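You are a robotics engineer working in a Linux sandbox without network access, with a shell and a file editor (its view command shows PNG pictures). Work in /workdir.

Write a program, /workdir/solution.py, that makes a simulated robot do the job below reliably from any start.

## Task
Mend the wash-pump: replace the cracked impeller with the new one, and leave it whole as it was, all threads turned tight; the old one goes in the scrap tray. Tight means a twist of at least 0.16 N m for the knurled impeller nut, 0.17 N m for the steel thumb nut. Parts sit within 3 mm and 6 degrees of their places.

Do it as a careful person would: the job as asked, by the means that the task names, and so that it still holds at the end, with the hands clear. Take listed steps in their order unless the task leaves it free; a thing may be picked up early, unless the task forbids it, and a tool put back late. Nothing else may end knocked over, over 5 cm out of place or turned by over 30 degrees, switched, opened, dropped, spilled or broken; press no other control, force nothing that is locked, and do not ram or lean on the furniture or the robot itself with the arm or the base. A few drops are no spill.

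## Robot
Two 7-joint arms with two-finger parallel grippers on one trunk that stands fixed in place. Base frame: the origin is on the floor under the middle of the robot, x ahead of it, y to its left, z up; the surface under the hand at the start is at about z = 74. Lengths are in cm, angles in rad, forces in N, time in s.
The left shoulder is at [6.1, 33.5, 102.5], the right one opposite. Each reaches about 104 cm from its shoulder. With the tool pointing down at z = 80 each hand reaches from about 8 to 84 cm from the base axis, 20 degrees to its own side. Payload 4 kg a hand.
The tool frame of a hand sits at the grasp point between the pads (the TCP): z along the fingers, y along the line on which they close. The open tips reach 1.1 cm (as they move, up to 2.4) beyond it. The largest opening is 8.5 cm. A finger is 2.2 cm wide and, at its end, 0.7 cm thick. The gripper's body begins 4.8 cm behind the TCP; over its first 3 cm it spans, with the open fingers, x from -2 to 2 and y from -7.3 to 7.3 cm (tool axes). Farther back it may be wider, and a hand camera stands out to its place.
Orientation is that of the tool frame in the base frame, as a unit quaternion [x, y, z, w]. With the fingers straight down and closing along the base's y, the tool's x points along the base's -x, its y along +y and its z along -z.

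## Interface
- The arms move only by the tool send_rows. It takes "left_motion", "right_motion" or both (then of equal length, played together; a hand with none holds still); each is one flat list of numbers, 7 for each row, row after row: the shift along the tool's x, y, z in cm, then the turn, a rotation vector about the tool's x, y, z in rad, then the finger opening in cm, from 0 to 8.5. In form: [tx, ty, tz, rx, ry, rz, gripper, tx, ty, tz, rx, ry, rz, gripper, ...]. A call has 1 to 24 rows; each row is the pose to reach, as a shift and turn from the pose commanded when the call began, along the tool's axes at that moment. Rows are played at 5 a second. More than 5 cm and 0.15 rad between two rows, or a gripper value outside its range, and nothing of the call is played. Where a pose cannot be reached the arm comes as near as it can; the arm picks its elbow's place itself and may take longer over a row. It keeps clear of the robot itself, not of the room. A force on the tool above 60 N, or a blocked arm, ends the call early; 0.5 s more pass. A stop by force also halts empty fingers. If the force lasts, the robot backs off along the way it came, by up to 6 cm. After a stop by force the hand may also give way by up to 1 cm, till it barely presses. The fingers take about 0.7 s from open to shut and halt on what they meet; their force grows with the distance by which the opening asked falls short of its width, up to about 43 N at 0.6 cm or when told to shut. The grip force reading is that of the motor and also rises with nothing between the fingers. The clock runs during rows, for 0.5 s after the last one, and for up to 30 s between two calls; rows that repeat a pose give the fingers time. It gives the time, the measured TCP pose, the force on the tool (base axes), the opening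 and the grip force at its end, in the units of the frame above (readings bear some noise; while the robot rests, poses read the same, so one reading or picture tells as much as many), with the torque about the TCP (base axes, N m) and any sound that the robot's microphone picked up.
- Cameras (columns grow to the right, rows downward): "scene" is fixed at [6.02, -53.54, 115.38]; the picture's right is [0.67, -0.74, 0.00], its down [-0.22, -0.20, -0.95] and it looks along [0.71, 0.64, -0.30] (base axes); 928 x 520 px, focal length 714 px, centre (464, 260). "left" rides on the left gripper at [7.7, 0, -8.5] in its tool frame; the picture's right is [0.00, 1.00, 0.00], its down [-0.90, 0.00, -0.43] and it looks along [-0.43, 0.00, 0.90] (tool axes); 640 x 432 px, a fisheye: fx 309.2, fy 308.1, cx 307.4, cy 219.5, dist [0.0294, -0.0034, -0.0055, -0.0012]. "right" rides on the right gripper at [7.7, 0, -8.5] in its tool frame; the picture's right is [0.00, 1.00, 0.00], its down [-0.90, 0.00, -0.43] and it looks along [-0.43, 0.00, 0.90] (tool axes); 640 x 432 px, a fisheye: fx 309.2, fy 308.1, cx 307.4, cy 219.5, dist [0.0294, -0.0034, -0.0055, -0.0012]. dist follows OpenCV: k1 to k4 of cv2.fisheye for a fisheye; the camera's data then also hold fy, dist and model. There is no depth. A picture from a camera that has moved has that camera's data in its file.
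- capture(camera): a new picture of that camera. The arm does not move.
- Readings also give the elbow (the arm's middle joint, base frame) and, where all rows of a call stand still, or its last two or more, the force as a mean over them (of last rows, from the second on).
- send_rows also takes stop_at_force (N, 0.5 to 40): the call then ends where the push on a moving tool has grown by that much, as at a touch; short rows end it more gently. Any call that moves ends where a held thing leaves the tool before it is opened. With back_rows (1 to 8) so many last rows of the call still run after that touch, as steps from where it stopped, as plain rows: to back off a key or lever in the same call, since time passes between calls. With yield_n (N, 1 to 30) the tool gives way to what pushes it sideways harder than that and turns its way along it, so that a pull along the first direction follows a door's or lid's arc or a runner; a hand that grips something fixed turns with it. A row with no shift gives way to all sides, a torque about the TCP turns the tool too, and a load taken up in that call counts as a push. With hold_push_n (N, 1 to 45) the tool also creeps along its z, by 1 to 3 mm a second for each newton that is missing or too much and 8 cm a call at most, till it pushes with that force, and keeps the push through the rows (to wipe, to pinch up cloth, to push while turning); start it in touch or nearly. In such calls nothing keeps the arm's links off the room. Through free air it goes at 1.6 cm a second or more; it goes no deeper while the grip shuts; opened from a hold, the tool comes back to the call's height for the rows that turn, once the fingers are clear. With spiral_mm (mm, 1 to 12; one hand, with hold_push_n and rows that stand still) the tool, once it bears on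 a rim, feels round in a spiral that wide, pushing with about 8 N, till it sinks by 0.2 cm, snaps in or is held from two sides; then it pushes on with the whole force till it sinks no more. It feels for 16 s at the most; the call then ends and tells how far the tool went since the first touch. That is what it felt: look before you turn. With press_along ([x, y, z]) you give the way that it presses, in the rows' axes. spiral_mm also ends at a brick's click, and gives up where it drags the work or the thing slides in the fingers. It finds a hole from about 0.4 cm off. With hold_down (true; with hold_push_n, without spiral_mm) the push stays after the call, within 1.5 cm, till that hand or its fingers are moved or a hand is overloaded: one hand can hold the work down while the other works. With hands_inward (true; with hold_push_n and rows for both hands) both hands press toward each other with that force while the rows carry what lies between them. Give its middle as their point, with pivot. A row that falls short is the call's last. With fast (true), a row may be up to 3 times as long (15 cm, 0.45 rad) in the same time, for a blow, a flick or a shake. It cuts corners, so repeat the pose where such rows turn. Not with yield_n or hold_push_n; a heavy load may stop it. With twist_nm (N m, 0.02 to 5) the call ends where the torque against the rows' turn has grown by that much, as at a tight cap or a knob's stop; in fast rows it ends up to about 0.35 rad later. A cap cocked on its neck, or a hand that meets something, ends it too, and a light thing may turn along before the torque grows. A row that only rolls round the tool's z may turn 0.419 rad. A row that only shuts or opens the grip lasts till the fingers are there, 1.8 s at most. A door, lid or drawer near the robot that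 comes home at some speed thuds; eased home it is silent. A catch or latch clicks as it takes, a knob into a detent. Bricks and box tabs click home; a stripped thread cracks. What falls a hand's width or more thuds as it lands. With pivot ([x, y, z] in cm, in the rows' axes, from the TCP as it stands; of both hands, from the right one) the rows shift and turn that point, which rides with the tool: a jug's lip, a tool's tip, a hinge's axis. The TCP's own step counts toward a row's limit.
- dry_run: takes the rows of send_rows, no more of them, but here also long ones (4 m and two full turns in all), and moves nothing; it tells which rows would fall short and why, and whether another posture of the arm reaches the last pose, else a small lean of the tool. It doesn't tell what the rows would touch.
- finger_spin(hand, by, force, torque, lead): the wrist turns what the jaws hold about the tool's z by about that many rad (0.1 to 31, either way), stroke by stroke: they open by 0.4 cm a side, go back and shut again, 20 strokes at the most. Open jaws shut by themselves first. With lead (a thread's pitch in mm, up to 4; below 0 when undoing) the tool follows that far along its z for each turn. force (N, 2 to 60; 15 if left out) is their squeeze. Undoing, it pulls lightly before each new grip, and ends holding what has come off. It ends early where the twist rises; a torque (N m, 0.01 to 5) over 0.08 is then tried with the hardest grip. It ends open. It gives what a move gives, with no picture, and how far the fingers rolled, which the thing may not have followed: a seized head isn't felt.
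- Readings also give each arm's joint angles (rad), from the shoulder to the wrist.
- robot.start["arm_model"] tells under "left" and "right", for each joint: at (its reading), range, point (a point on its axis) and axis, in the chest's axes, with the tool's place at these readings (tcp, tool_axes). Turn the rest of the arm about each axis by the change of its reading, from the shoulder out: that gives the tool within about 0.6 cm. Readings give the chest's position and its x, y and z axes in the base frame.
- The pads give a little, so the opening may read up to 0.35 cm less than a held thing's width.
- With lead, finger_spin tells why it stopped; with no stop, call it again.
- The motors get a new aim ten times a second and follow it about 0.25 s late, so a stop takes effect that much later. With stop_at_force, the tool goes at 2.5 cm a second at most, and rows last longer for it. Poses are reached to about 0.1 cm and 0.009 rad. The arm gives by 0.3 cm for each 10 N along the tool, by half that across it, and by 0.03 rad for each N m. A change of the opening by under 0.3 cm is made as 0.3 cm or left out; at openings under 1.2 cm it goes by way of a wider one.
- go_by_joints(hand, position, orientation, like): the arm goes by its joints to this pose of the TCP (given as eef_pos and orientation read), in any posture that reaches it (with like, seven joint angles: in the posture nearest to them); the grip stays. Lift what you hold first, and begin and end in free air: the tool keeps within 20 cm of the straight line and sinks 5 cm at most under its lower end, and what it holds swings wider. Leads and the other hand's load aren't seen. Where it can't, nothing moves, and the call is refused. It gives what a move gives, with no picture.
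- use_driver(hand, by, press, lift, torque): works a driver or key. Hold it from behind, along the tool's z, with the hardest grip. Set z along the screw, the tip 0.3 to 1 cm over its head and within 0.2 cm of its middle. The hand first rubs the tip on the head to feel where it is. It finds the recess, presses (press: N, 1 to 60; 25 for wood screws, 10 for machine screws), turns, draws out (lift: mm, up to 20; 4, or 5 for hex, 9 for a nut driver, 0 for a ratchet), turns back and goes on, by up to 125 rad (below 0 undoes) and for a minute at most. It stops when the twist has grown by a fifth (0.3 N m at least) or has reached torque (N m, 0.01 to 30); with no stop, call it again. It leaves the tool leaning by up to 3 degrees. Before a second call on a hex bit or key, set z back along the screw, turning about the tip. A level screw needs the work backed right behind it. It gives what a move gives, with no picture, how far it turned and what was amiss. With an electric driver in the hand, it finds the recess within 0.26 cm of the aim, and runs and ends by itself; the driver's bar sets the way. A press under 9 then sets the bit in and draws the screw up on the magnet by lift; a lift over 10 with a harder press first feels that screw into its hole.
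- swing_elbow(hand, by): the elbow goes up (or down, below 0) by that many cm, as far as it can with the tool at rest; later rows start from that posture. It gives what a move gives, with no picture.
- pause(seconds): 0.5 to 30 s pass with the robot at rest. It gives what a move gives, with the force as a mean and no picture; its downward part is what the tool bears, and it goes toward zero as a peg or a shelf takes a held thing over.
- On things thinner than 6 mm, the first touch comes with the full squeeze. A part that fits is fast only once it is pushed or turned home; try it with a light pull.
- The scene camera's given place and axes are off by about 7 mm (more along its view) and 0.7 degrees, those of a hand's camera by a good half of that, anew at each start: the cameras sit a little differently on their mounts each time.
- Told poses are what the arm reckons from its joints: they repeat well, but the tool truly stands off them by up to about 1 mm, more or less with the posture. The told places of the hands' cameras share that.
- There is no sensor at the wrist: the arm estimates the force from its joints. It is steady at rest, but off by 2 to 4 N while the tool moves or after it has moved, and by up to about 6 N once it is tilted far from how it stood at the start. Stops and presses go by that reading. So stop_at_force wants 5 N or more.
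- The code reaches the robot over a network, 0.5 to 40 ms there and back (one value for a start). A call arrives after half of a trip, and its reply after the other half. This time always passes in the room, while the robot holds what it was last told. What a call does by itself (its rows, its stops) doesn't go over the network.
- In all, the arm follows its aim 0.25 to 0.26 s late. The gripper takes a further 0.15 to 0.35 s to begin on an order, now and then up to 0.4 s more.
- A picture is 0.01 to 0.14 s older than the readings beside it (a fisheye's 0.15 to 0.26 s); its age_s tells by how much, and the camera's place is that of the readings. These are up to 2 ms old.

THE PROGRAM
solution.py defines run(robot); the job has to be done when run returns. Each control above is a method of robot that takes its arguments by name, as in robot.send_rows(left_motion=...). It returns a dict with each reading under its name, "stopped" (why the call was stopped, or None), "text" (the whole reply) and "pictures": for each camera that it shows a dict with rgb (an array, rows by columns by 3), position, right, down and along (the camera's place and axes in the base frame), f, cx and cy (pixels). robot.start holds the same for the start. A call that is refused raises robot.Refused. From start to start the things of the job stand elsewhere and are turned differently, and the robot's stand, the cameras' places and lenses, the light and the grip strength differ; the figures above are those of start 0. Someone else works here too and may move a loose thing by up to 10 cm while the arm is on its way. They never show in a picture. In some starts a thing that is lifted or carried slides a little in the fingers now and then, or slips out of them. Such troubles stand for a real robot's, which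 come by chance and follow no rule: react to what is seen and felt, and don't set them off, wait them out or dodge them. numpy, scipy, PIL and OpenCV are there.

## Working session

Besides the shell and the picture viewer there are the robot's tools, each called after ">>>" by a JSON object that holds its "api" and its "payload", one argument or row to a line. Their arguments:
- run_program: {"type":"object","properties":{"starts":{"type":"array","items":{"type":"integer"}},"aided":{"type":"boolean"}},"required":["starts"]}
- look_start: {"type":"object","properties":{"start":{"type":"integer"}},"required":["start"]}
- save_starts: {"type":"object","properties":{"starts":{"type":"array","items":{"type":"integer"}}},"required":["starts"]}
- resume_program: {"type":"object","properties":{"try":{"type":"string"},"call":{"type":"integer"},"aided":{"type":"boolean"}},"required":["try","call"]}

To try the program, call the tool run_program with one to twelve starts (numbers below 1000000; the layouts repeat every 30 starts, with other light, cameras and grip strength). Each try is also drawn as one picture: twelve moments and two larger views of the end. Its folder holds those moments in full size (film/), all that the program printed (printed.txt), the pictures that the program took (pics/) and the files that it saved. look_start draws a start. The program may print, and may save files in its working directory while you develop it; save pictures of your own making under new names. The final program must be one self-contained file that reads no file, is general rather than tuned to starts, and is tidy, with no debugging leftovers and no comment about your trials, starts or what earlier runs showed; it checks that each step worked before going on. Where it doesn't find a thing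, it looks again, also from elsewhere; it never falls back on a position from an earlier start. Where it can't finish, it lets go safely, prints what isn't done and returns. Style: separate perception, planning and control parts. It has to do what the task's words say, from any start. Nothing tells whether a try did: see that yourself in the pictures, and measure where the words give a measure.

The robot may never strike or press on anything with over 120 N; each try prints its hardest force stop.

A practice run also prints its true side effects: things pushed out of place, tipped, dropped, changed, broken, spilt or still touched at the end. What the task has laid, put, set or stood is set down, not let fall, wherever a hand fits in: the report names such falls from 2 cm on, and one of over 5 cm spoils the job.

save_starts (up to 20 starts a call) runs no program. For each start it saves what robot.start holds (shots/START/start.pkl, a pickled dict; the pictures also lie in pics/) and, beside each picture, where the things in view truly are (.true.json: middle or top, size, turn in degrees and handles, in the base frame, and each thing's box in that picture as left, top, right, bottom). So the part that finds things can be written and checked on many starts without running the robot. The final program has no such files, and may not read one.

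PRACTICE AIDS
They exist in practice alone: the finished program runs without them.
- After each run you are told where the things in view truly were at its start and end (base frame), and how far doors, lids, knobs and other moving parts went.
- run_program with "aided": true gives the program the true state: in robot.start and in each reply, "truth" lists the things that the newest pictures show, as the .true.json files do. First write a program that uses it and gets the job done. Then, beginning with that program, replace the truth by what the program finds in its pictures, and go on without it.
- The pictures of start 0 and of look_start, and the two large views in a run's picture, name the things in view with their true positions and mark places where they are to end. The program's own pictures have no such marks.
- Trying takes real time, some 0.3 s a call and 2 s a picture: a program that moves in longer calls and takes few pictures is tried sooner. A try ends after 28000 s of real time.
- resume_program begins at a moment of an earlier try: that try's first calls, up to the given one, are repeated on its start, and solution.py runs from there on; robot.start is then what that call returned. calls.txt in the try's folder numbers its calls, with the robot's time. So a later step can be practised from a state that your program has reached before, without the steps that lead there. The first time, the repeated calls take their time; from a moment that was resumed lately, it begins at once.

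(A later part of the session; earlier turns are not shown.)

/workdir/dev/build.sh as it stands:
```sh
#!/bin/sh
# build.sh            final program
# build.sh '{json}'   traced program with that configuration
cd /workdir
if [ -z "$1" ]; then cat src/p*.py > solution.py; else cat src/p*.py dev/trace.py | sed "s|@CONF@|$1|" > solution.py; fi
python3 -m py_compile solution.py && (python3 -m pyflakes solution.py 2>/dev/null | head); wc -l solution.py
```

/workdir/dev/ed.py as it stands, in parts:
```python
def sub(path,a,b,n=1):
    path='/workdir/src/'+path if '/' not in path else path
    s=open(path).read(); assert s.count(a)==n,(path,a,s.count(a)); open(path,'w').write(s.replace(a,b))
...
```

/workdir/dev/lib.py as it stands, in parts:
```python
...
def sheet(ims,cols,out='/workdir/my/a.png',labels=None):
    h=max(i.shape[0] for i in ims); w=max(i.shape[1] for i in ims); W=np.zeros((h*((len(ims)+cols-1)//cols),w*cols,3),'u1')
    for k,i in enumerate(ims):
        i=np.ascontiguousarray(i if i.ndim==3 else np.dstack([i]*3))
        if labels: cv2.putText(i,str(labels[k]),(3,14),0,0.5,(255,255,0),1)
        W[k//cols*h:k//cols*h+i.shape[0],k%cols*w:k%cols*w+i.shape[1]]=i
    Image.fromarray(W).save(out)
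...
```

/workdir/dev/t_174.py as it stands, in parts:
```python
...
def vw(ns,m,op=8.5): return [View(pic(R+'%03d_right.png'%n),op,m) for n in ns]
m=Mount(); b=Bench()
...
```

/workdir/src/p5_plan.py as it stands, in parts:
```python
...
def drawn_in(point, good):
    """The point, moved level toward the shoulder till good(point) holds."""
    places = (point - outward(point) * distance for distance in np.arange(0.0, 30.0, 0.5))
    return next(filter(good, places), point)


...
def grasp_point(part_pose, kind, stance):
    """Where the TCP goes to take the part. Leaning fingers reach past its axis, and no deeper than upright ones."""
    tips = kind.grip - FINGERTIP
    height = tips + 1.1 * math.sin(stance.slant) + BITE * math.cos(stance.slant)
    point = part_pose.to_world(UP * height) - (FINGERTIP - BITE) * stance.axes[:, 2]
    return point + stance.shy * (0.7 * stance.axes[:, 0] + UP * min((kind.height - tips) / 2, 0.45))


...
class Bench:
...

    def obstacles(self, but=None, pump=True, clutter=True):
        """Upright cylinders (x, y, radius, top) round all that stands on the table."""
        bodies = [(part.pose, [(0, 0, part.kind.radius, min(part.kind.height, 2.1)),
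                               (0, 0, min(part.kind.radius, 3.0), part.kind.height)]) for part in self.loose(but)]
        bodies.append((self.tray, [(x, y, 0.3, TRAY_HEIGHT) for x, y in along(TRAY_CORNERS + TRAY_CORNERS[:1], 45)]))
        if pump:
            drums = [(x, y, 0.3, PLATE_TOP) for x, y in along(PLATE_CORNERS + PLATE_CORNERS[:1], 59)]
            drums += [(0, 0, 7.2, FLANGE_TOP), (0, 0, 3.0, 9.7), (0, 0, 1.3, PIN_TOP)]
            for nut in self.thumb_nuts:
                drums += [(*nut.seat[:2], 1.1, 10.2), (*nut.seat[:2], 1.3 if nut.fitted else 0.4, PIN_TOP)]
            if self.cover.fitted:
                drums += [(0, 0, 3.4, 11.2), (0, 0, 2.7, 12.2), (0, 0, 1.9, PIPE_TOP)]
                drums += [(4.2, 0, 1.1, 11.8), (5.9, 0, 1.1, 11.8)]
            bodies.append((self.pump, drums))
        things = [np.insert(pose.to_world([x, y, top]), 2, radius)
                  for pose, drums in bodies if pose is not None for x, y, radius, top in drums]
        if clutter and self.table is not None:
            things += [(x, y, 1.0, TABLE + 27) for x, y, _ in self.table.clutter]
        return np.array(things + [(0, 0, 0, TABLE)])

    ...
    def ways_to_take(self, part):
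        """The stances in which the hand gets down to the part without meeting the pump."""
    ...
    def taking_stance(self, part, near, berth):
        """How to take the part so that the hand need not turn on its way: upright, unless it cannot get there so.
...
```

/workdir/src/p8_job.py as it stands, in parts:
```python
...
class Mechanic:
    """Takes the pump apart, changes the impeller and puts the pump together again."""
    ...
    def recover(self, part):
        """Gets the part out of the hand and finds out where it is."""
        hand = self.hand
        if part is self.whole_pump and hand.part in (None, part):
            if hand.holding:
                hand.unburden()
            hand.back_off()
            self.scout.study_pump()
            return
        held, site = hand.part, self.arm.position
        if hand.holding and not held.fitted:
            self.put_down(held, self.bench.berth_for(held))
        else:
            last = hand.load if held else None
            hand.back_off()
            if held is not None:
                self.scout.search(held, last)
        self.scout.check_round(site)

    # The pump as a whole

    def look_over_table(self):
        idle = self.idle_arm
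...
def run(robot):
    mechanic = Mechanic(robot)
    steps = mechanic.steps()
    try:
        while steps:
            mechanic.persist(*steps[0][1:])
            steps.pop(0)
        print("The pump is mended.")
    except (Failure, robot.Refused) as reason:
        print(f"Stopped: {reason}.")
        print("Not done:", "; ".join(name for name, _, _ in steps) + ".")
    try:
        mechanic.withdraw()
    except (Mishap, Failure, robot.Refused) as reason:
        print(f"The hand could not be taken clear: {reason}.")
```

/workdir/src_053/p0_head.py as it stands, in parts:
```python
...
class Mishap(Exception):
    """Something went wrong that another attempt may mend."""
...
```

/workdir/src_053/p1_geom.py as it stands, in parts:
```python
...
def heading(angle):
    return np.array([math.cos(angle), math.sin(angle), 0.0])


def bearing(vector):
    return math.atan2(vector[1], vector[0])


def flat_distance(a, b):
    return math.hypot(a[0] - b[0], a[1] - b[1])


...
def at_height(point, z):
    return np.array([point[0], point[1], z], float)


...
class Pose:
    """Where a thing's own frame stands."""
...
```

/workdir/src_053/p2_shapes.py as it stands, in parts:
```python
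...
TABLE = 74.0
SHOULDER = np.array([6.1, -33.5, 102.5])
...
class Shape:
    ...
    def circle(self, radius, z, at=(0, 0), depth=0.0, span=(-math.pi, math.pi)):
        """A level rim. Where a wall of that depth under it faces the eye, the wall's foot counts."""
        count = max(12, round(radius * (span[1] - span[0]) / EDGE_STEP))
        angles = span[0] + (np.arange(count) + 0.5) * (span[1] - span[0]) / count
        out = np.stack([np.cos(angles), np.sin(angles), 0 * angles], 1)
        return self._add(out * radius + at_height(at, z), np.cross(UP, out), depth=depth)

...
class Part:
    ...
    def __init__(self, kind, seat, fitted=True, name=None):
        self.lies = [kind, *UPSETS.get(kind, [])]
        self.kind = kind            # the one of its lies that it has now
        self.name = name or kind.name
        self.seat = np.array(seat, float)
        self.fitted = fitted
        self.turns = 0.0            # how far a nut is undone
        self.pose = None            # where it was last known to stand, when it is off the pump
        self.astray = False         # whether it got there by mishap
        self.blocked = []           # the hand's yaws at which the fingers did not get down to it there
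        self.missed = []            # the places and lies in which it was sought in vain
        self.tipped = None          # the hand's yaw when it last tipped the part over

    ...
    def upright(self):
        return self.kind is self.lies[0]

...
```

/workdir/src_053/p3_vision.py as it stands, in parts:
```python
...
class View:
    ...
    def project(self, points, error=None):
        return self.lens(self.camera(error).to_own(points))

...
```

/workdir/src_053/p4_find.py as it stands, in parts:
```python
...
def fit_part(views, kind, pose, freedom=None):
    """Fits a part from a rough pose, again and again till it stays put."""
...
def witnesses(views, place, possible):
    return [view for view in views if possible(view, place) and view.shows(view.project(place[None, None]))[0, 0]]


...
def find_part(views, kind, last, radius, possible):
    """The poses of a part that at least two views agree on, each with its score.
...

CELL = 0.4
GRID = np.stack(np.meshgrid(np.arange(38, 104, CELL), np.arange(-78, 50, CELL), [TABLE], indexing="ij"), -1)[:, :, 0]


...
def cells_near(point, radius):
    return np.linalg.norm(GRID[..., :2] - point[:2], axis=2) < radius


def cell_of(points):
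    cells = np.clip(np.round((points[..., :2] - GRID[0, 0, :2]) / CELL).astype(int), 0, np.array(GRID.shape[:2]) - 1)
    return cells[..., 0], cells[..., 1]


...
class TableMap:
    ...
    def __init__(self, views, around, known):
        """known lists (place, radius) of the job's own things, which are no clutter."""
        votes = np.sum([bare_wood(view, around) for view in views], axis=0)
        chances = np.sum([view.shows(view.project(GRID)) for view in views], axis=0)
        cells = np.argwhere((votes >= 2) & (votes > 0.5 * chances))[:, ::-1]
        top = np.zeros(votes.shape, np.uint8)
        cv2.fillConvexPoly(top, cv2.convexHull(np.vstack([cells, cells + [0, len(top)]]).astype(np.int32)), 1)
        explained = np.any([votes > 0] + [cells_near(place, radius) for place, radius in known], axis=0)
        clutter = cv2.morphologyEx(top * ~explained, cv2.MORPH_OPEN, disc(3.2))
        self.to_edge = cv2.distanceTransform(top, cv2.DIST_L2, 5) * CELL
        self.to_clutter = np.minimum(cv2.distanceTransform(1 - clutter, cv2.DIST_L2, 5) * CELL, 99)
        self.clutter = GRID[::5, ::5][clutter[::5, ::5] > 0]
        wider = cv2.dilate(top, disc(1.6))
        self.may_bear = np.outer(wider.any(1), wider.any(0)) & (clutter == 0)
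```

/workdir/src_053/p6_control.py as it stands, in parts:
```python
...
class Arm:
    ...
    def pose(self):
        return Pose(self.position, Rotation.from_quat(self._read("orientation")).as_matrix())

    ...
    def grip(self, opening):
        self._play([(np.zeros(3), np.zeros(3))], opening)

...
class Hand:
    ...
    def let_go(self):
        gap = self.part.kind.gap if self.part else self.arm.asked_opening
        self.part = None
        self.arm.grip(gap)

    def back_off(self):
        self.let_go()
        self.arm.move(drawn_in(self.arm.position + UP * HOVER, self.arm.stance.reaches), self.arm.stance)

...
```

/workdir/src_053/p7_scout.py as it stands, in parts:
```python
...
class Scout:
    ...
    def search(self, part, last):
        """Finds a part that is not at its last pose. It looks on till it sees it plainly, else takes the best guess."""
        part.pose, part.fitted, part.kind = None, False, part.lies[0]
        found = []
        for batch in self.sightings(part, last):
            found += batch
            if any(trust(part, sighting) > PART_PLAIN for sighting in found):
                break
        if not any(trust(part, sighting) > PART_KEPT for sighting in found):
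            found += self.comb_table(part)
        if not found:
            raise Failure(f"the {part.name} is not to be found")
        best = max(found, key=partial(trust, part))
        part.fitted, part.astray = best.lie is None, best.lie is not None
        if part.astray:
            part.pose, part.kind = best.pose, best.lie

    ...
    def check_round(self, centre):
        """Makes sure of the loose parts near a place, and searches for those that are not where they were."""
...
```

View /workdir/my/a.png

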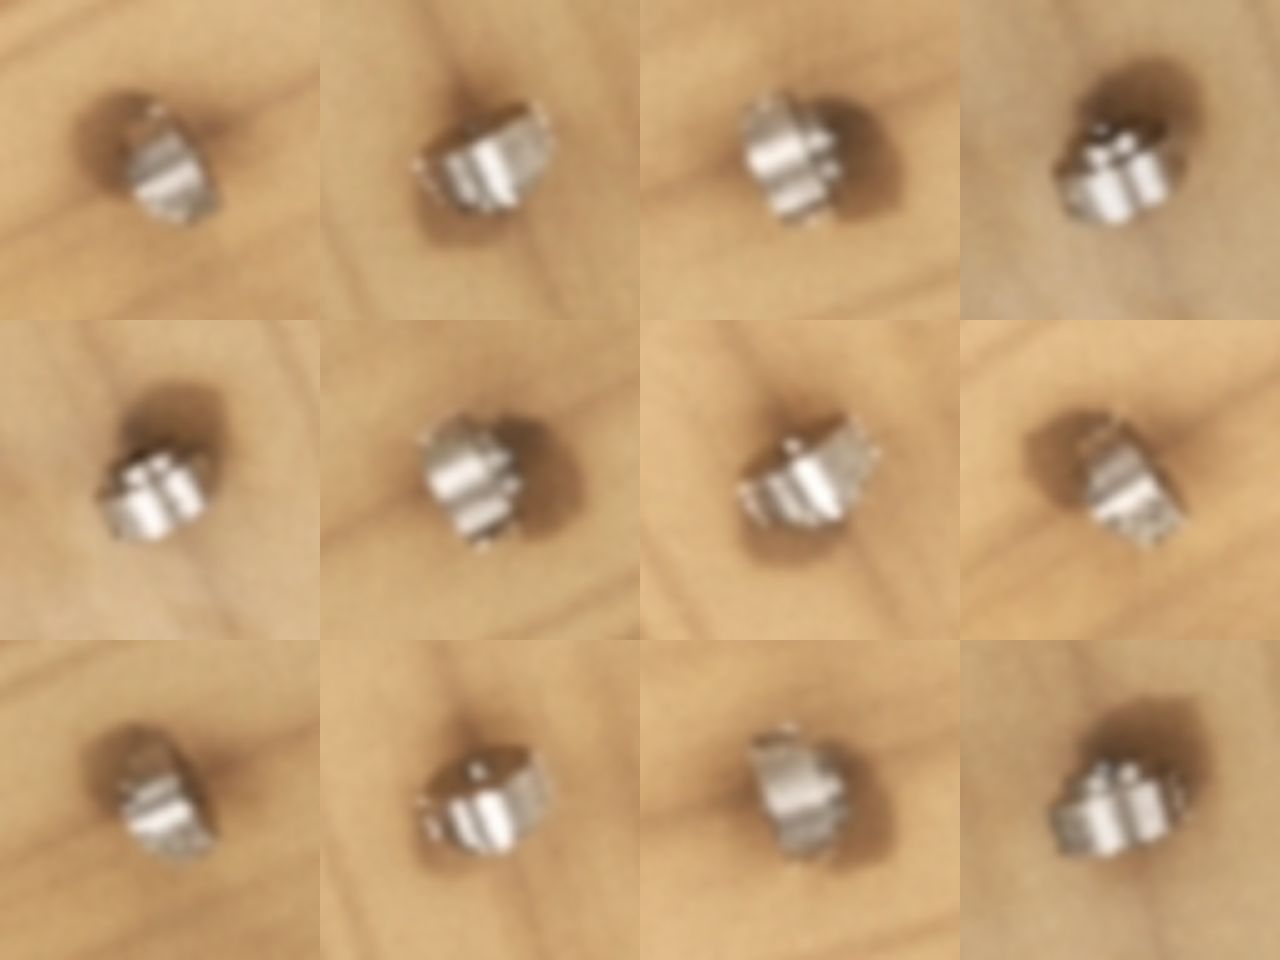

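```bash
cd /workdir && cat dev/trace.py | cut -c1-200; sed -n 1,200p src/p1_geom.py | grep -n "def \|class "
```

```text
# ---- development only ----
import os, pickle, time, json, functools
_T0 = time.time(); _S = {'calls': 0, 'truth': {}, 't': 0.0, 'pics': 0}
_f = open('trace.txt', 'w'); _r = open('rows.txt', 'w')
def log(*a):
    print('%4d %6.1f' % (_S['calls'], _S['t']), *a, file=_f, flush=True)
def _r2(v, n=2): return '[' + ' '.join('%.*f' % (n, x) for x in v) + ']'
class _Robot:
    def __init__(s, robot): s._r = robot; s.start = robot.start; s.Refused = robot.Refused
    def __getattr__(s, name):
        def call(**k):
            if _S['t'] > _CONF.get('tmax', 2700) or time.time() - _T0 > _CONF.get('rmax', 7500): raise TimeoutError('dev limit')
            r = getattr(s._r, name)(**k); _S['calls'] += 1
            if name == 'capture':
                _S['pics'] += 1
                log('  pic', _S['pics'])
                if 'truth' in r: _S['truth'] = r['truth']
                return r
            _S['t'] = r['t']; m = k.get('right_motion', [])
            if 'truth' in r: _S['truth'] = r['truth']
            print(_S['calls'], r['t'], name, len(m) // 7, _r2(m[-7:]), k.get('stop_at_force', ''), 'p', r['right_eef_pos'], 'F', r['right_wrist_force'], 'M', r['right_moment'], 'op', r['right_opening'
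            return r
        return call
_NAMES = {'steel thumb nut': 'steel thumb nut', 'cover': 'pump cover', 'pump': 'wash pump motor'}
def _true(part, near):
    name = part.name if 'impeller' in part.name else _NAMES.get(part.kind.name, part.kind.name)
    c = [t for t in _S['truth'] if t.get('name') == name and 'centre' in t]
    if not c: return ''
    t = min(c, key=lambda t: flat_distance(t['centre'], near))
    return 'true %s %d/%d' % (t['centre'], t.get('yaw', 0), t.get('tilt', 0))
def _fmt(x):
    if isinstance(x, Part): return x.name
    if isinstance(x, Pose): return 'P%s %.1f/%.1f' % (_r2(x.origin), math.degrees(x.yaw), math.degrees(x.tilt))
    if isinstance(x, Stance): return 'S(%.2f %.2f%s)' % (x.yaw, x.slant, ' shy' * x.shy)
    if isinstance(x, np.ndarray): return _r2(x.ravel()[:6])
    if isinstance(x, (float, np.floating)): return '%.3f' % x
    if isinstance(x, tuple): return ' '.join(map(_fmt, x))
    if isinstance(x, (View, list, dict)) or callable(x): return ''
    return str(x)
def _hook(cls, name, extra=None):
    f = getattr(cls, name)
    def g(self, *a, **k):
        part = self.part if isinstance(self, Hand) else None
        try: out = f(self, *a, **k)
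        except Exception as e:
            log('!', name, _fmt(a), repr(e)[:150]); raise
        log(name, _fmt(a), '->', _fmt(out), extra(self, part, *a) if extra else '')
        return out
    setattr(cls, name, g)
def _hand(h, part, *a):
    part = h.part or part or next((x for x in a if isinstance(x, Part)), None); r = h.arm.reading
    return 'p%s F%s op %s %s %s' % (r['right_eef_pos'], r['right_wrist_force'], r['right_opening'], r['right_grip_force'], ('turns %.2f ' % part.turns if part.kind.lead else '') + _true(part, h.arm.po
for _n in ('close_on', 'heave', 'unburden', 'lift', 'lower_onto', 'turn_nut', 'pulls_free', 'measure_twist', 'back_off'): _hook(Hand, _n, _hand)
for _n in ('study_pump', 'track_pump'): _hook(Scout, _n, lambda s, *a: _fmt(s.bench.pump) + ' ' + _true(Part(PUMP, [0, 0, 0]), s.bench.pump.origin) + (' mount ' + _r2(s.arm.mount.error, 3) if len(a) =
for _n in ('sees_standing', 'search', 'seat_score'): _hook(Scout, _n, lambda s, _, part, *a: _fmt(part.pose) + ' lie %d ' % part.lies.index(part.kind) + _true(part, s.arm.position))
for _n in ('seek_tray', 'track_tray'): _hook(Scout, _n, lambda s, *a: _fmt(s.bench.tray))
for _n in ('check_round', 'slide_seen', 'sees_in_tray', 'hover_over', 'hover_at_seat'): _hook(Scout, _n)
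for _n in ('swing_elbow', 'unwind'): _hook(Arm, _n, lambda a, *k: '%s %s' % (a.reading['right_elbow'], a.reading['right_joint angles']))
for _n in ('carry_pump', 'tip_over', 'put_down', 'recover'): _hook(Mechanic, _n)
for _n in ('fitting_stance', 'tipping_place', 'pump_stance', 'scrap_stance'): _hook(Bench, _n)
_fit = fit_shape
def fit_shape(views, shape, pose, freedom, *a, **k):
    out = _fit(views, shape, pose, freedom, *a, **k)
    import sys
    who = sys._getframe(1).f_code.co_name
    if who not in ('<listcomp>', 'best_fit', 'calibrate_on', 'find_part', 'fit_part', 'spot_part', 'seat_score'):
        log('  fit', who, 'score %.2f' % out[1], 'moved', _r2(out[0].origin - pose.origin), '%.1f' % math.degrees(wrap(out[0].yaw - pose.yaw)))
    return out
_cal = calibrate_on
def calibrate_on(*a):
    out = _cal(*a); log('  calibrate', _fmt(out)); return out
_print = print
def _pose(p): return None if p is None else (p.origin, p.axes)
def _unpose(p): return None if p is None else Pose(*p)
def _save(m, index):
    b = m.bench
    pickle.dump(dict(index=index, mount=m.arm.mount.error, asked=m.arm.asked_opening, pump=_pose(b.pump), tray=_pose(b.tray), home=_pose(m.home), table=b.table and vars(b.table),
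                     parts=[(p.fitted, p.turns, _pose(p.pose), b.berths.get(p)) for p in b.parts], calls=_S['calls']), open('state_%02d.pkl' % index, 'wb'))
def _load(m, path):
    d = pickle.load(open(path, 'rb')); b = m.bench
    m.arm.mount.error = d['mount']; m.arm.asked_opening = d['asked']; b.pump = _unpose(d['pump']); b.tray = _unpose(d['tray']); m.home = _unpose(d['home'])
    b.table = TableMap.__new__(TableMap); vars(b.table).update(d['table'])
    for p, (fitted, turns, pose, berth) in zip(b.parts, d['parts']):
        p.fitted, p.turns, p.pose = fitted, turns, _unpose(pose)
        if berth is not None: b.berths[p] = berth
    _S['calls'] = d['calls']
    return d['index']
_CONF = json.loads('@CONF@')
_steps = Mechanic.steps
def _dev_steps(m):
    if _CONF.get('probe'): exec(open(_CONF['probe']).read(), globals())
    steps = _steps(m); first = 0
    if _CONF.get('state') and m.arm.reading['t'] > 1: first = _load(m, _CONF['state'])
    m._index = first; m._names = [s[0] for s in steps]
    return steps[first:_CONF.get('last', 99) + 1]
Mechanic.steps = _dev_steps
_persist = Mechanic.persist
def _dev_persist(m, action, part):
    _save(m, m._index); log('== STEP', m._index, m._names[m._index], '(%d s)' % (time.time() - _T0)); m._index += 1
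    return _persist(m, action, part)
Mechanic.persist = _dev_persist
_run = run
def run(robot):
    _S['truth'] = robot.start.get('truth', [])
    try: _run(_Robot(robot))
    except TimeoutError: print('DEV LIMIT')
    finally: log('== END (%d s)' % (time.time() - _T0))
_fp = fit_part
def fit_part(views, kind, pose, *a):
    out = _fp(views, kind, pose, *a)
    import sys
    who = sys._getframe(1).f_code.co_name
    if who not in ('find_part', 'fit_fallen'): log('  fit', who, 'score %.2f' % out[1], 'moved', _r2(out[0].origin - pose.origin), '%.1f' % math.degrees(wrap(out[0].yaw - pose.yaw)))
    return out
_fpart = find_part
def find_part(views, kind, last, *a):
    out = _fpart(views, kind, last, *a); seen = []
    for p, s in sorted(out, key=lambda o: -o[1]):
        if all(flat_distance(p.origin, q) > 1 for q in seen): seen.append(p.origin); log('  found', 'h%.1f' % kind.height, kind.leans[0], _fmt((p, s)))
    return out
10:def rotation(vector):
14:def rotation_vector(matrix):
18:def heading(angle):
22:def bearing(vector):
26:def flat_distance(a, b):
30:def wrap(angle, period=2 * math.pi):
34:def at_height(point, z):
38:def along(corners, count):
45:class Pose:
48:    def __init__(self, origin, axes):
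53:    def upright(cls, origin, yaw=0.0):
57:    def yaw(self):
61:    def tilt(self):
65:    def level(self):
68:    def to_world(self, points):
71:    def to_own(self, points):
74:    def carrying(self, inner):
78:    def within(self, outer):
81:    def nudged(self, step):
85:def finger_reach(opening):
```

```bash
cd /workdir && python3 - <<'E'
exec(open('/workdir/dev/ed.py').read())
sub('p2_shapes.py','''        self.astray = False         # whether it got there by mishap
''','''        self.astray = False         # whether it got there by mishap
        self.last = None            # where to begin looking for it, should it be lost
''')
sub('p5_plan.py','''    def obstacles(self, but=None, pump=True, clutter=True):''','''    def lost(self):
        """The parts that are neither on the pump nor known to stand anywhere, given that the hand is empty."""
        return [part for part in self.parts if not part.fitted and part.pose is None and part.last is not None]

    def obstacles(self, but=None, pump=True, clutter=True):''')
sub('p6_control.py','''        gap = self.part.kind.gap if self.part else self.arm.asked_opening
        self.part = None
        self.arm.grip(gap)
''','''        gap = self.arm.asked_opening
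        if self.part is not None:
            gap, self.part.last = self.part.kind.gap, self.load
        self.part = None
        self.arm.grip(gap)
''')
sub('p7_scout.py','''        part.pose, part.fitted, part.kind = None, False, part.lies[0]
''','''        part.pose, part.fitted, part.kind, part.last = None, False, part.lies[0], last
''')
sub('p8_job.py','''        """Gets the part out of the hand and finds out where it is."""''','''        """Empties the hand and finds out where everything is."""''')
sub('p8_job.py','''            last = hand.load if held else None
            hand.back_off()
            if held is not None:
                self.scout.search(held, last)
        self.scout.check_round(site)
''','''            if held is not None:
                held.fitted, held.pose = False, None
            hand.back_off()
        for lost in self.bench.lost():
            self.scout.search(lost, lost.last)
        self.scout.check_round(site)
''')
E
cat > dev/t_174b.py <<'E'
__name__='x'
exec(open('/workdir/dev/t_174.py').read())
import pickle
P=lambda p:(p.origin,p.axes)
parts=[(p.fitted,0.0,None,None) for p in b.parts]
parts[b.parts.index(b.old_impeller)]=(False,0.0,P(Pose.upright([71.5,15.1,74.4])),None)
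pickle.dump(dict(index=17,mount=m.error,asked=8.5,pump=P(b.pump),tray=P(b.tray),home=P(b.pump),table=vars(b.table),parts=parts,calls=932),open('/workdir/my/s174.pkl','wb'))
# what would the program do next, given the sighting?
nut.kind=nut.lies[2]; nut.pose=Pose.upright([67.6,-25.2,74],math.radians(92)); nut.astray=True
B=vw((980,983,986,989),m)
print('check',fit_part(witnesses(B,nut.pose.origin,possible),nut.kind,nut.pose)[1],len(b.ways_to_take(nut)))
st=b.taking_stance(nut,-0.62,None); print(st.yaw,st.lean,st.shy,grasp_point(nut.pose,nut.kind,st))
for p in ([67.6,-25.2,97.],[63,-25.9,97.],[63.7,-21.5,97.]):
    p=np.array(p); print(p,b.table.to_clutter[cell_of(p)],drawn_in(p,b.room_to_turn))
E
python3 dev/t_174b.py
```

```text
[62.09876617 -4.47573596 74.        ] 161.55375869755252 0.6989600947708354 [-0.486 -0.355 -0.895  0.002 -0.003 -0.   ]
[0, 7, 11, 15, 18, 22, 25, 30, 103, 111, 189, 194]
check 0.6907242135614725 324
-1.5358897417550108 [ 0.  0. -0.] False [ 67.6 -25.2  76.8]
[ 67.6 -25.2  97. ] 7.2000003 [ 63.14043009 -25.80186065  97.        ]
[ 63.  -25.9  97. ] 12.0 [ 63.  -25.9  97. ]
[ 63.7 -21.5  97. ] 11.6 [ 63.7 -21.5  97. ]
```

```bash
cd /workdir && cat > dev/q_174.py <<'E'
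_fit0 = Mechanic.fit
_once = []
def _fit1(m, part):
    if not _once:
        _once.append(1)
        r = m.arm.reading
        print('START', r['text'][:1500])
        part.last = Pose.upright([67.6, -25.2, 74.0])
        raise Mishap('resumed while lost')
    return _fit0(m, part)
Mechanic.fit = _fit1
E
dev/build.sh '{"probe":"/workdir/dev/q_174.py","state":"/workdir/my/s174.pkl","tmax":3200}'
```

```text
2294 solution.py
```

>>> {"api": "resume_program", "payload": {
  "try": "053_start174",
  "call": 932,
  "aided": true
}}

```text
start 174: the program ran to its end; ended at 1923 s after 193 calls; force stops 0; side effects: none; picture: runs/054_start174/film.png
truly, at the start (base frame, cm): wash pump motor middle [61.9, -4.5, 80.0], turned -108.0 degrees; new impeller middle [66.2, -21.1, 74.9], turned -101.0 degrees; diffuser ring middle [61.9, -4.5, 82.6], turned -108.0 degrees; pump cover middle [62.2, -4.6, 86.2], turned -108.0 degrees; steel thumb nut middle [67.4, -6.3, 84.9], turned -108.0 degrees; steel thumb nut middle [60.7, 1.2, 84.9], turned -108.0 degrees; steel thumb nut middle [57.6, -8.4, 84.9], turned -108.0 degrees; scrap top [72.9, 16.2, 74.4], turned -57.0 degrees
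truly, at the end (base frame, cm): wash pump motor middle [62.0, -4.5, 80.0], turned -108.0 degrees; new impeller middle [62.0, -4.5, 82.8], turned -102.0 degrees; diffuser ring middle [62.1, -4.5, 82.6], turned -108.0 degrees; pump cover middle [62.2, -4.6, 86.2], turned -109.0 degrees; steel thumb nut middle [67.5, -6.3, 84.9], turned 64.0 degrees; steel thumb nut middle [60.8, 1.2, 84.9], turned -41.0 degrees; steel thumb nut middle [57.6, -8.3, 84.8], turned -51.0 degrees; cracked impeller middle [71.5, 15.1, 75.3], turned 14.0 degrees; scrap top [72.9, 16.2, 74.4], turned -57.0 degrees
truly, parts that move: white mailer left lid wing turns from 90 (shut) to 0 (open) degrees: 0 at the start, 0 to 0 on the way, 0 at the end; white mailer tuck flap turns from 90 (shut) to 0 (open) degrees: -0 at the start, -0 to -0 on the way, -0 at the end; white mailer lid turns from 90 (shut) to 0 (open) degrees: -0 at the start, -0 to -0 on the way, -0 at the end; white mailer left back ear turns from 90 (shut) to 0 (open) degrees: 0 at the start, 0 to 0 on the way, 0 at the end; white mailer right lid wing turns from 90 (shut) to 0 (open) degrees: 0 at the start, 0 to 0 on the way, 0 at the end; white mailer back wall turns from 90 (shut) to 0 (open) degrees: -0 at the start, -0 to -0 on the way, -0 at the end
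START t: 1617.8
left_eef_pos: [41.97, 36.05, 112.05]
left_orientation: [0.247, 0.969, -0.001, 0.001]
left_wrist_force: [-0.8, 1.0, 0.4]
left_moment: [-0.16, -0.12, -0.02]
left_opening: 8.53
left_grip_force: 0.0
left_joint angles: [-1.051, 0.597, -1.714, 1.475, 0.599, 1.728, 3.054]
left_elbow: [16.4, 53.69, 137.61]
right_eef_pos: [74.76, -19.12, 95.13]
right_orientation: [0.27, 0.963, 0.004, 0.007]
right_wrist_force: [0.5, -0.4, 0.7]
right_moment: [-0.14, 0.01, 0.09]
right_opening: 8.53
right_grip_force: 0.0
right_joint angles: [0.201, 1.257, -1.201, 0.019, 1.196, 1.861, 2.377]
right_elbow: [45.21, -26.0, 115.98]
right hand out of reach, approached as far as the arm can: row 1 (row 1: joint 4 at its end (1 is at the shoulder); short by 3.7 cm and 0.017 rad)
right joints allow a turn about the tool's z of: [5.411, -0.698]
chest position: [-0.0, -0.0, 102.49]
chest axes: [[1.0, 0.0, 0.0], [0.0, 1.0, 0.0], [0.0, 0.0, 1.0]]
Trying again (thumb nut 3: resumed while lost).
Trying again (thumb nut 3: stopped in row 15 (right hand): the held thing left the tool; the commanded pose is now the measured one).
The thumb nut 3 takes a twist of 0.33 N m.
The pump is mended.
```

```bash
cd /workdir && dev/build.sh && cat > dev/t_174c.py <<'E'
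__name__='x'
exec(open('/workdir/dev/t_174.py').read())
t=b.table
line=[SHOULDER+d*heading(bearing(np.array([74.76,-19.12,0])-SHOULDER)) for d in range(60,112,4)]
print([(int(p[0]),int(t.may_bear[cell_of(p)]),int(t.to_edge[cell_of(p)]>0),int(t.to_clutter[cell_of(p)]==0)) for p in line])
far=at_height(line[-3],97.0)
print('far',far.round(1),'->',drawn_in(far,lambda q: flat_distance(q,SHOULDER)<65).round(1))
O=vw((962,965,968,971,974,977),m)
for i,lie in enumerate(nut.lies):
    for p,s in find_part(O,lie,Pose.upright(at_height(line[-3],TABLE)),14.,possible): print('lie',i,p.origin.round(1),round(s,2))
im=np.dstack([t.may_bear*200,(t.to_edge>0)*120,(t.to_clutter==0)*255]).astype('u1')[::-1,::-1]
im=cv2.resize(im,None,fx=2,fy=2,interpolation=cv2.INTER_NEAREST)
ims=[im]
for v in (O[3],O[4]):
    a=(v.rgb*255).astype('u1').copy()
    for p in line[6:]: cv2.circle(a,tuple(int(c) for c in v.project(at_height(p,TABLE)[None])[0]),3,(255,0,255),-1)
    ims.append(a)
sheet(ims,2)
E
time python3 dev/t_174c.py; grep -v " pic " runs/054_start174/trace.txt | grep -E "found|search|tip_over|!" | cut -c1-170 | head -24
```

```text
2172 solution.py
[62.09876617 -4.47573596 74.        ] 161.55375869755252 0.6989600947708354 [-0.486 -0.355 -0.895  0.002 -0.003 -0.   ]
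[0, 7, 11, 15, 18, 22, 25, 30, 103, 111, 189, 194]
[(64, 1, 1, 0), (68, 1, 1, 0), (72, 1, 1, 0), (76, 0, 1, 1), (80, 0, 1, 1), (84, 0, 1, 1), (88, 0, 1, 1), (92, 0, 1, 1), (96, 0, 1, 1), (100, 0, 1, 1), (103, 0, 1, 1), (107, 0, 1, 1), (111, 0, 1, 1)]
far [104. -13.  97.] -> [104. -13.  97.]
lie 0 [111.6   1.2  74. ] 0.6
lie 1 [112.1   1.2  74. ] 0.7
lie 2 [111.4   0.5  74. ] 0.54
lie 2 [111.8   1.2  74. ] 0.8
lie 2 [111.8   1.2  74. ] 0.8
lie 2 [111.8   1.2  74. ] 0.8
lie 2 [111.8   1.2  74. ] 0.8
lie 2 [111.8   1.2  74. ] 0.8
 947 1635.7   found h2.5 -0.7 P[67.52 -25.22 74.00] 90.8/0.0 0.710
 947 1635.7 search thumb nut 3 P[67.60 -25.20 74.00] 0.0/0.0 -> None P[67.52 -25.22 74.00] 90.8/0.0 lie 2 true [67.4, -25.4, 75.2] -179/90
 970 1670.0 ! tip_over thumb nut 3 Mishap('stopped in row 15 (right hand): the held thing left the tool; the commanded pose is now the measured one')
 985 1688.5   found h1.4 -0.7 P[56.79 -17.53 74.00] 62.1/0.0 0.845
 985 1688.5   found h1.4 -0.2 P[56.77 -17.58 74.00] 62.1/0.0 0.642
 985 1688.5 search thumb nut 3 P[57.27 -14.17 80.69] 62.1/0.4 -> None P[56.79 -17.53 74.00] 62.1/0.0 lie 0 true [56.7, -17.5, 74.7] -28/0
real	0m10.475s
user	0m10.423s
sys	0m0.101s
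```

View /workdir/my/a.png

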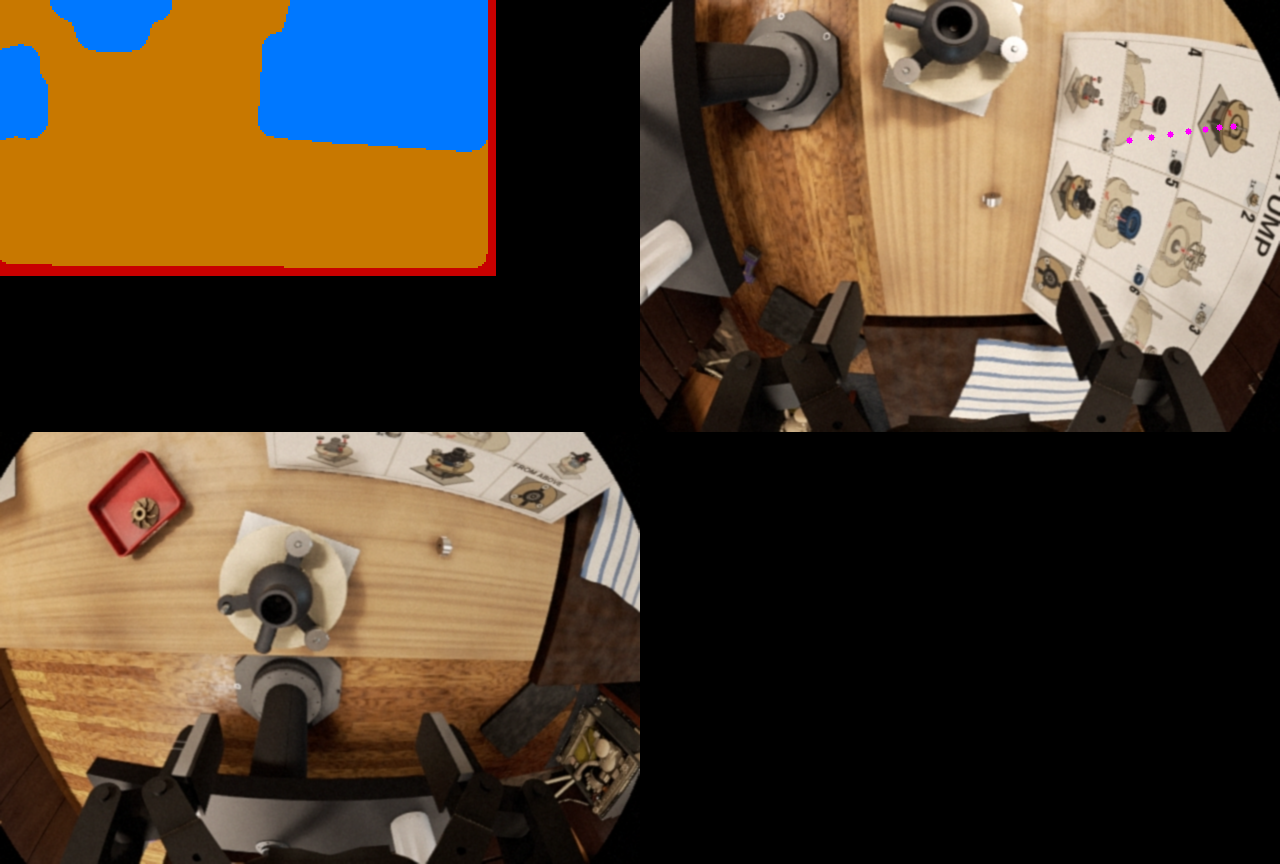

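```bash
cd /workdir && python3 - <<'E'
exec(open('/workdir/dev/ed.py').read())
sub('p4_find.py','''CELL = 0.4
''','''CELL = 0.4
FARTHEST = 90.0             # from the shoulder; even a leaning hand takes nothing beyond
''')
sub('p4_find.py','''np.outer(wider.any(1), wider.any(0)) & (clutter == 0)
''','''np.outer(wider.any(1), wider.any(0)) & (clutter == 0) & cells_near(SHOULDER, FARTHEST)
''')
sub('p5_plan.py','np.arange(0.0, 30.0, 0.5)','np.arange(0.0, 50.0, 0.5)')
sub('p8_job.py','''    except (Failure, robot.Refused) as reason:
        print(f"Stopped: {reason}.")''','''    except Exception as reason:     # whatever stops the job, the hand is still taken clear
        print(f"Stopped: {reason}.")''')
sub('p8_job.py','''    except (Mishap, Failure, robot.Refused) as reason:
''','''    except Exception as reason:
''')
E
dev/build.sh && python3 -c "import solution" && awk 'length>120' solution.py | wc -l && rm -rf src_055 && cp -r src src_055 && diff -r src_053 src | grep '^[<>]' | cut -c1-130
cat > dev/t_174d.py <<'E'
__name__='x'
exec(open('/workdir/dev/t_174.py').read())
O=vw((962,965,968,971,974,977),m)
print('far',[len(find_part(O,lie,Pose.upright([104,-13,TABLE]),16.,possible)) for lie in nut.lies])
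print('near',[(p.origin.round(1),round(s,2)) for p,s in find_part(O,nut.lies[2],Pose.upright([67.4,-25.4,TABLE]),45.,possible) if s>0.6][:2])
E
timeout 100 python3 dev/t_174d.py | tail -2
```

```text
2173 solution.py
0
>         self.last = None            # where to begin looking for it, should it be lost
> FARTHEST = 90.0             # from the shoulder; even a leaning hand takes nothing beyond
<         self.may_bear = np.outer(wider.any(1), wider.any(0)) & (clutter == 0)
>         self.may_bear = np.outer(wider.any(1), wider.any(0)) & (clutter == 0) & cells_near(SHOULDER, FARTHEST)
<     places = (point - outward(point) * distance for distance in np.arange(0.0, 30.0, 0.5))
>     places = (point - outward(point) * distance for distance in np.arange(0.0, 50.0, 0.5))
> 
>     def lost(self):
>         """The parts that are neither on the pump nor known to stand anywhere, given that the hand is empty."""
>         return [part for part in self.parts if not part.fitted and part.pose is None and part.last is not None]
<         gap = self.part.kind.gap if self.part else self.arm.asked_opening
>         gap = self.arm.asked_opening
>         if self.part is not None:
>             gap, self.part.last = self.part.kind.gap, self.load
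<         part.pose, part.fitted, part.kind = None, False, part.lies[0]
>         part.pose, part.fitted, part.kind, part.last = None, False, part.lies[0], last
<         """Gets the part out of the hand and finds out where it is."""
>         """Empties the hand and finds out where everything is."""
<             last = hand.load if held else None
<             hand.back_off()
<                 self.scout.search(held, last)
>                 held.fitted, held.pose = False, None
>             hand.back_off()
>         for lost in self.bench.lost():
>             self.scout.search(lost, lost.last)
<     except (Failure, robot.Refused) as reason:
>     except Exception as reason:     # whatever stops the job, the hand is still taken clear
<     except (Mishap, Failure, robot.Refused) as reason:
>     except Exception as reason:
far [0, 0, 0]
near [(array([ 67.6, -25.2,  74. ]), np.float64(0.71)), (array([ 67.6, -25.2,  74. ]), np.float64(0.71))]
```

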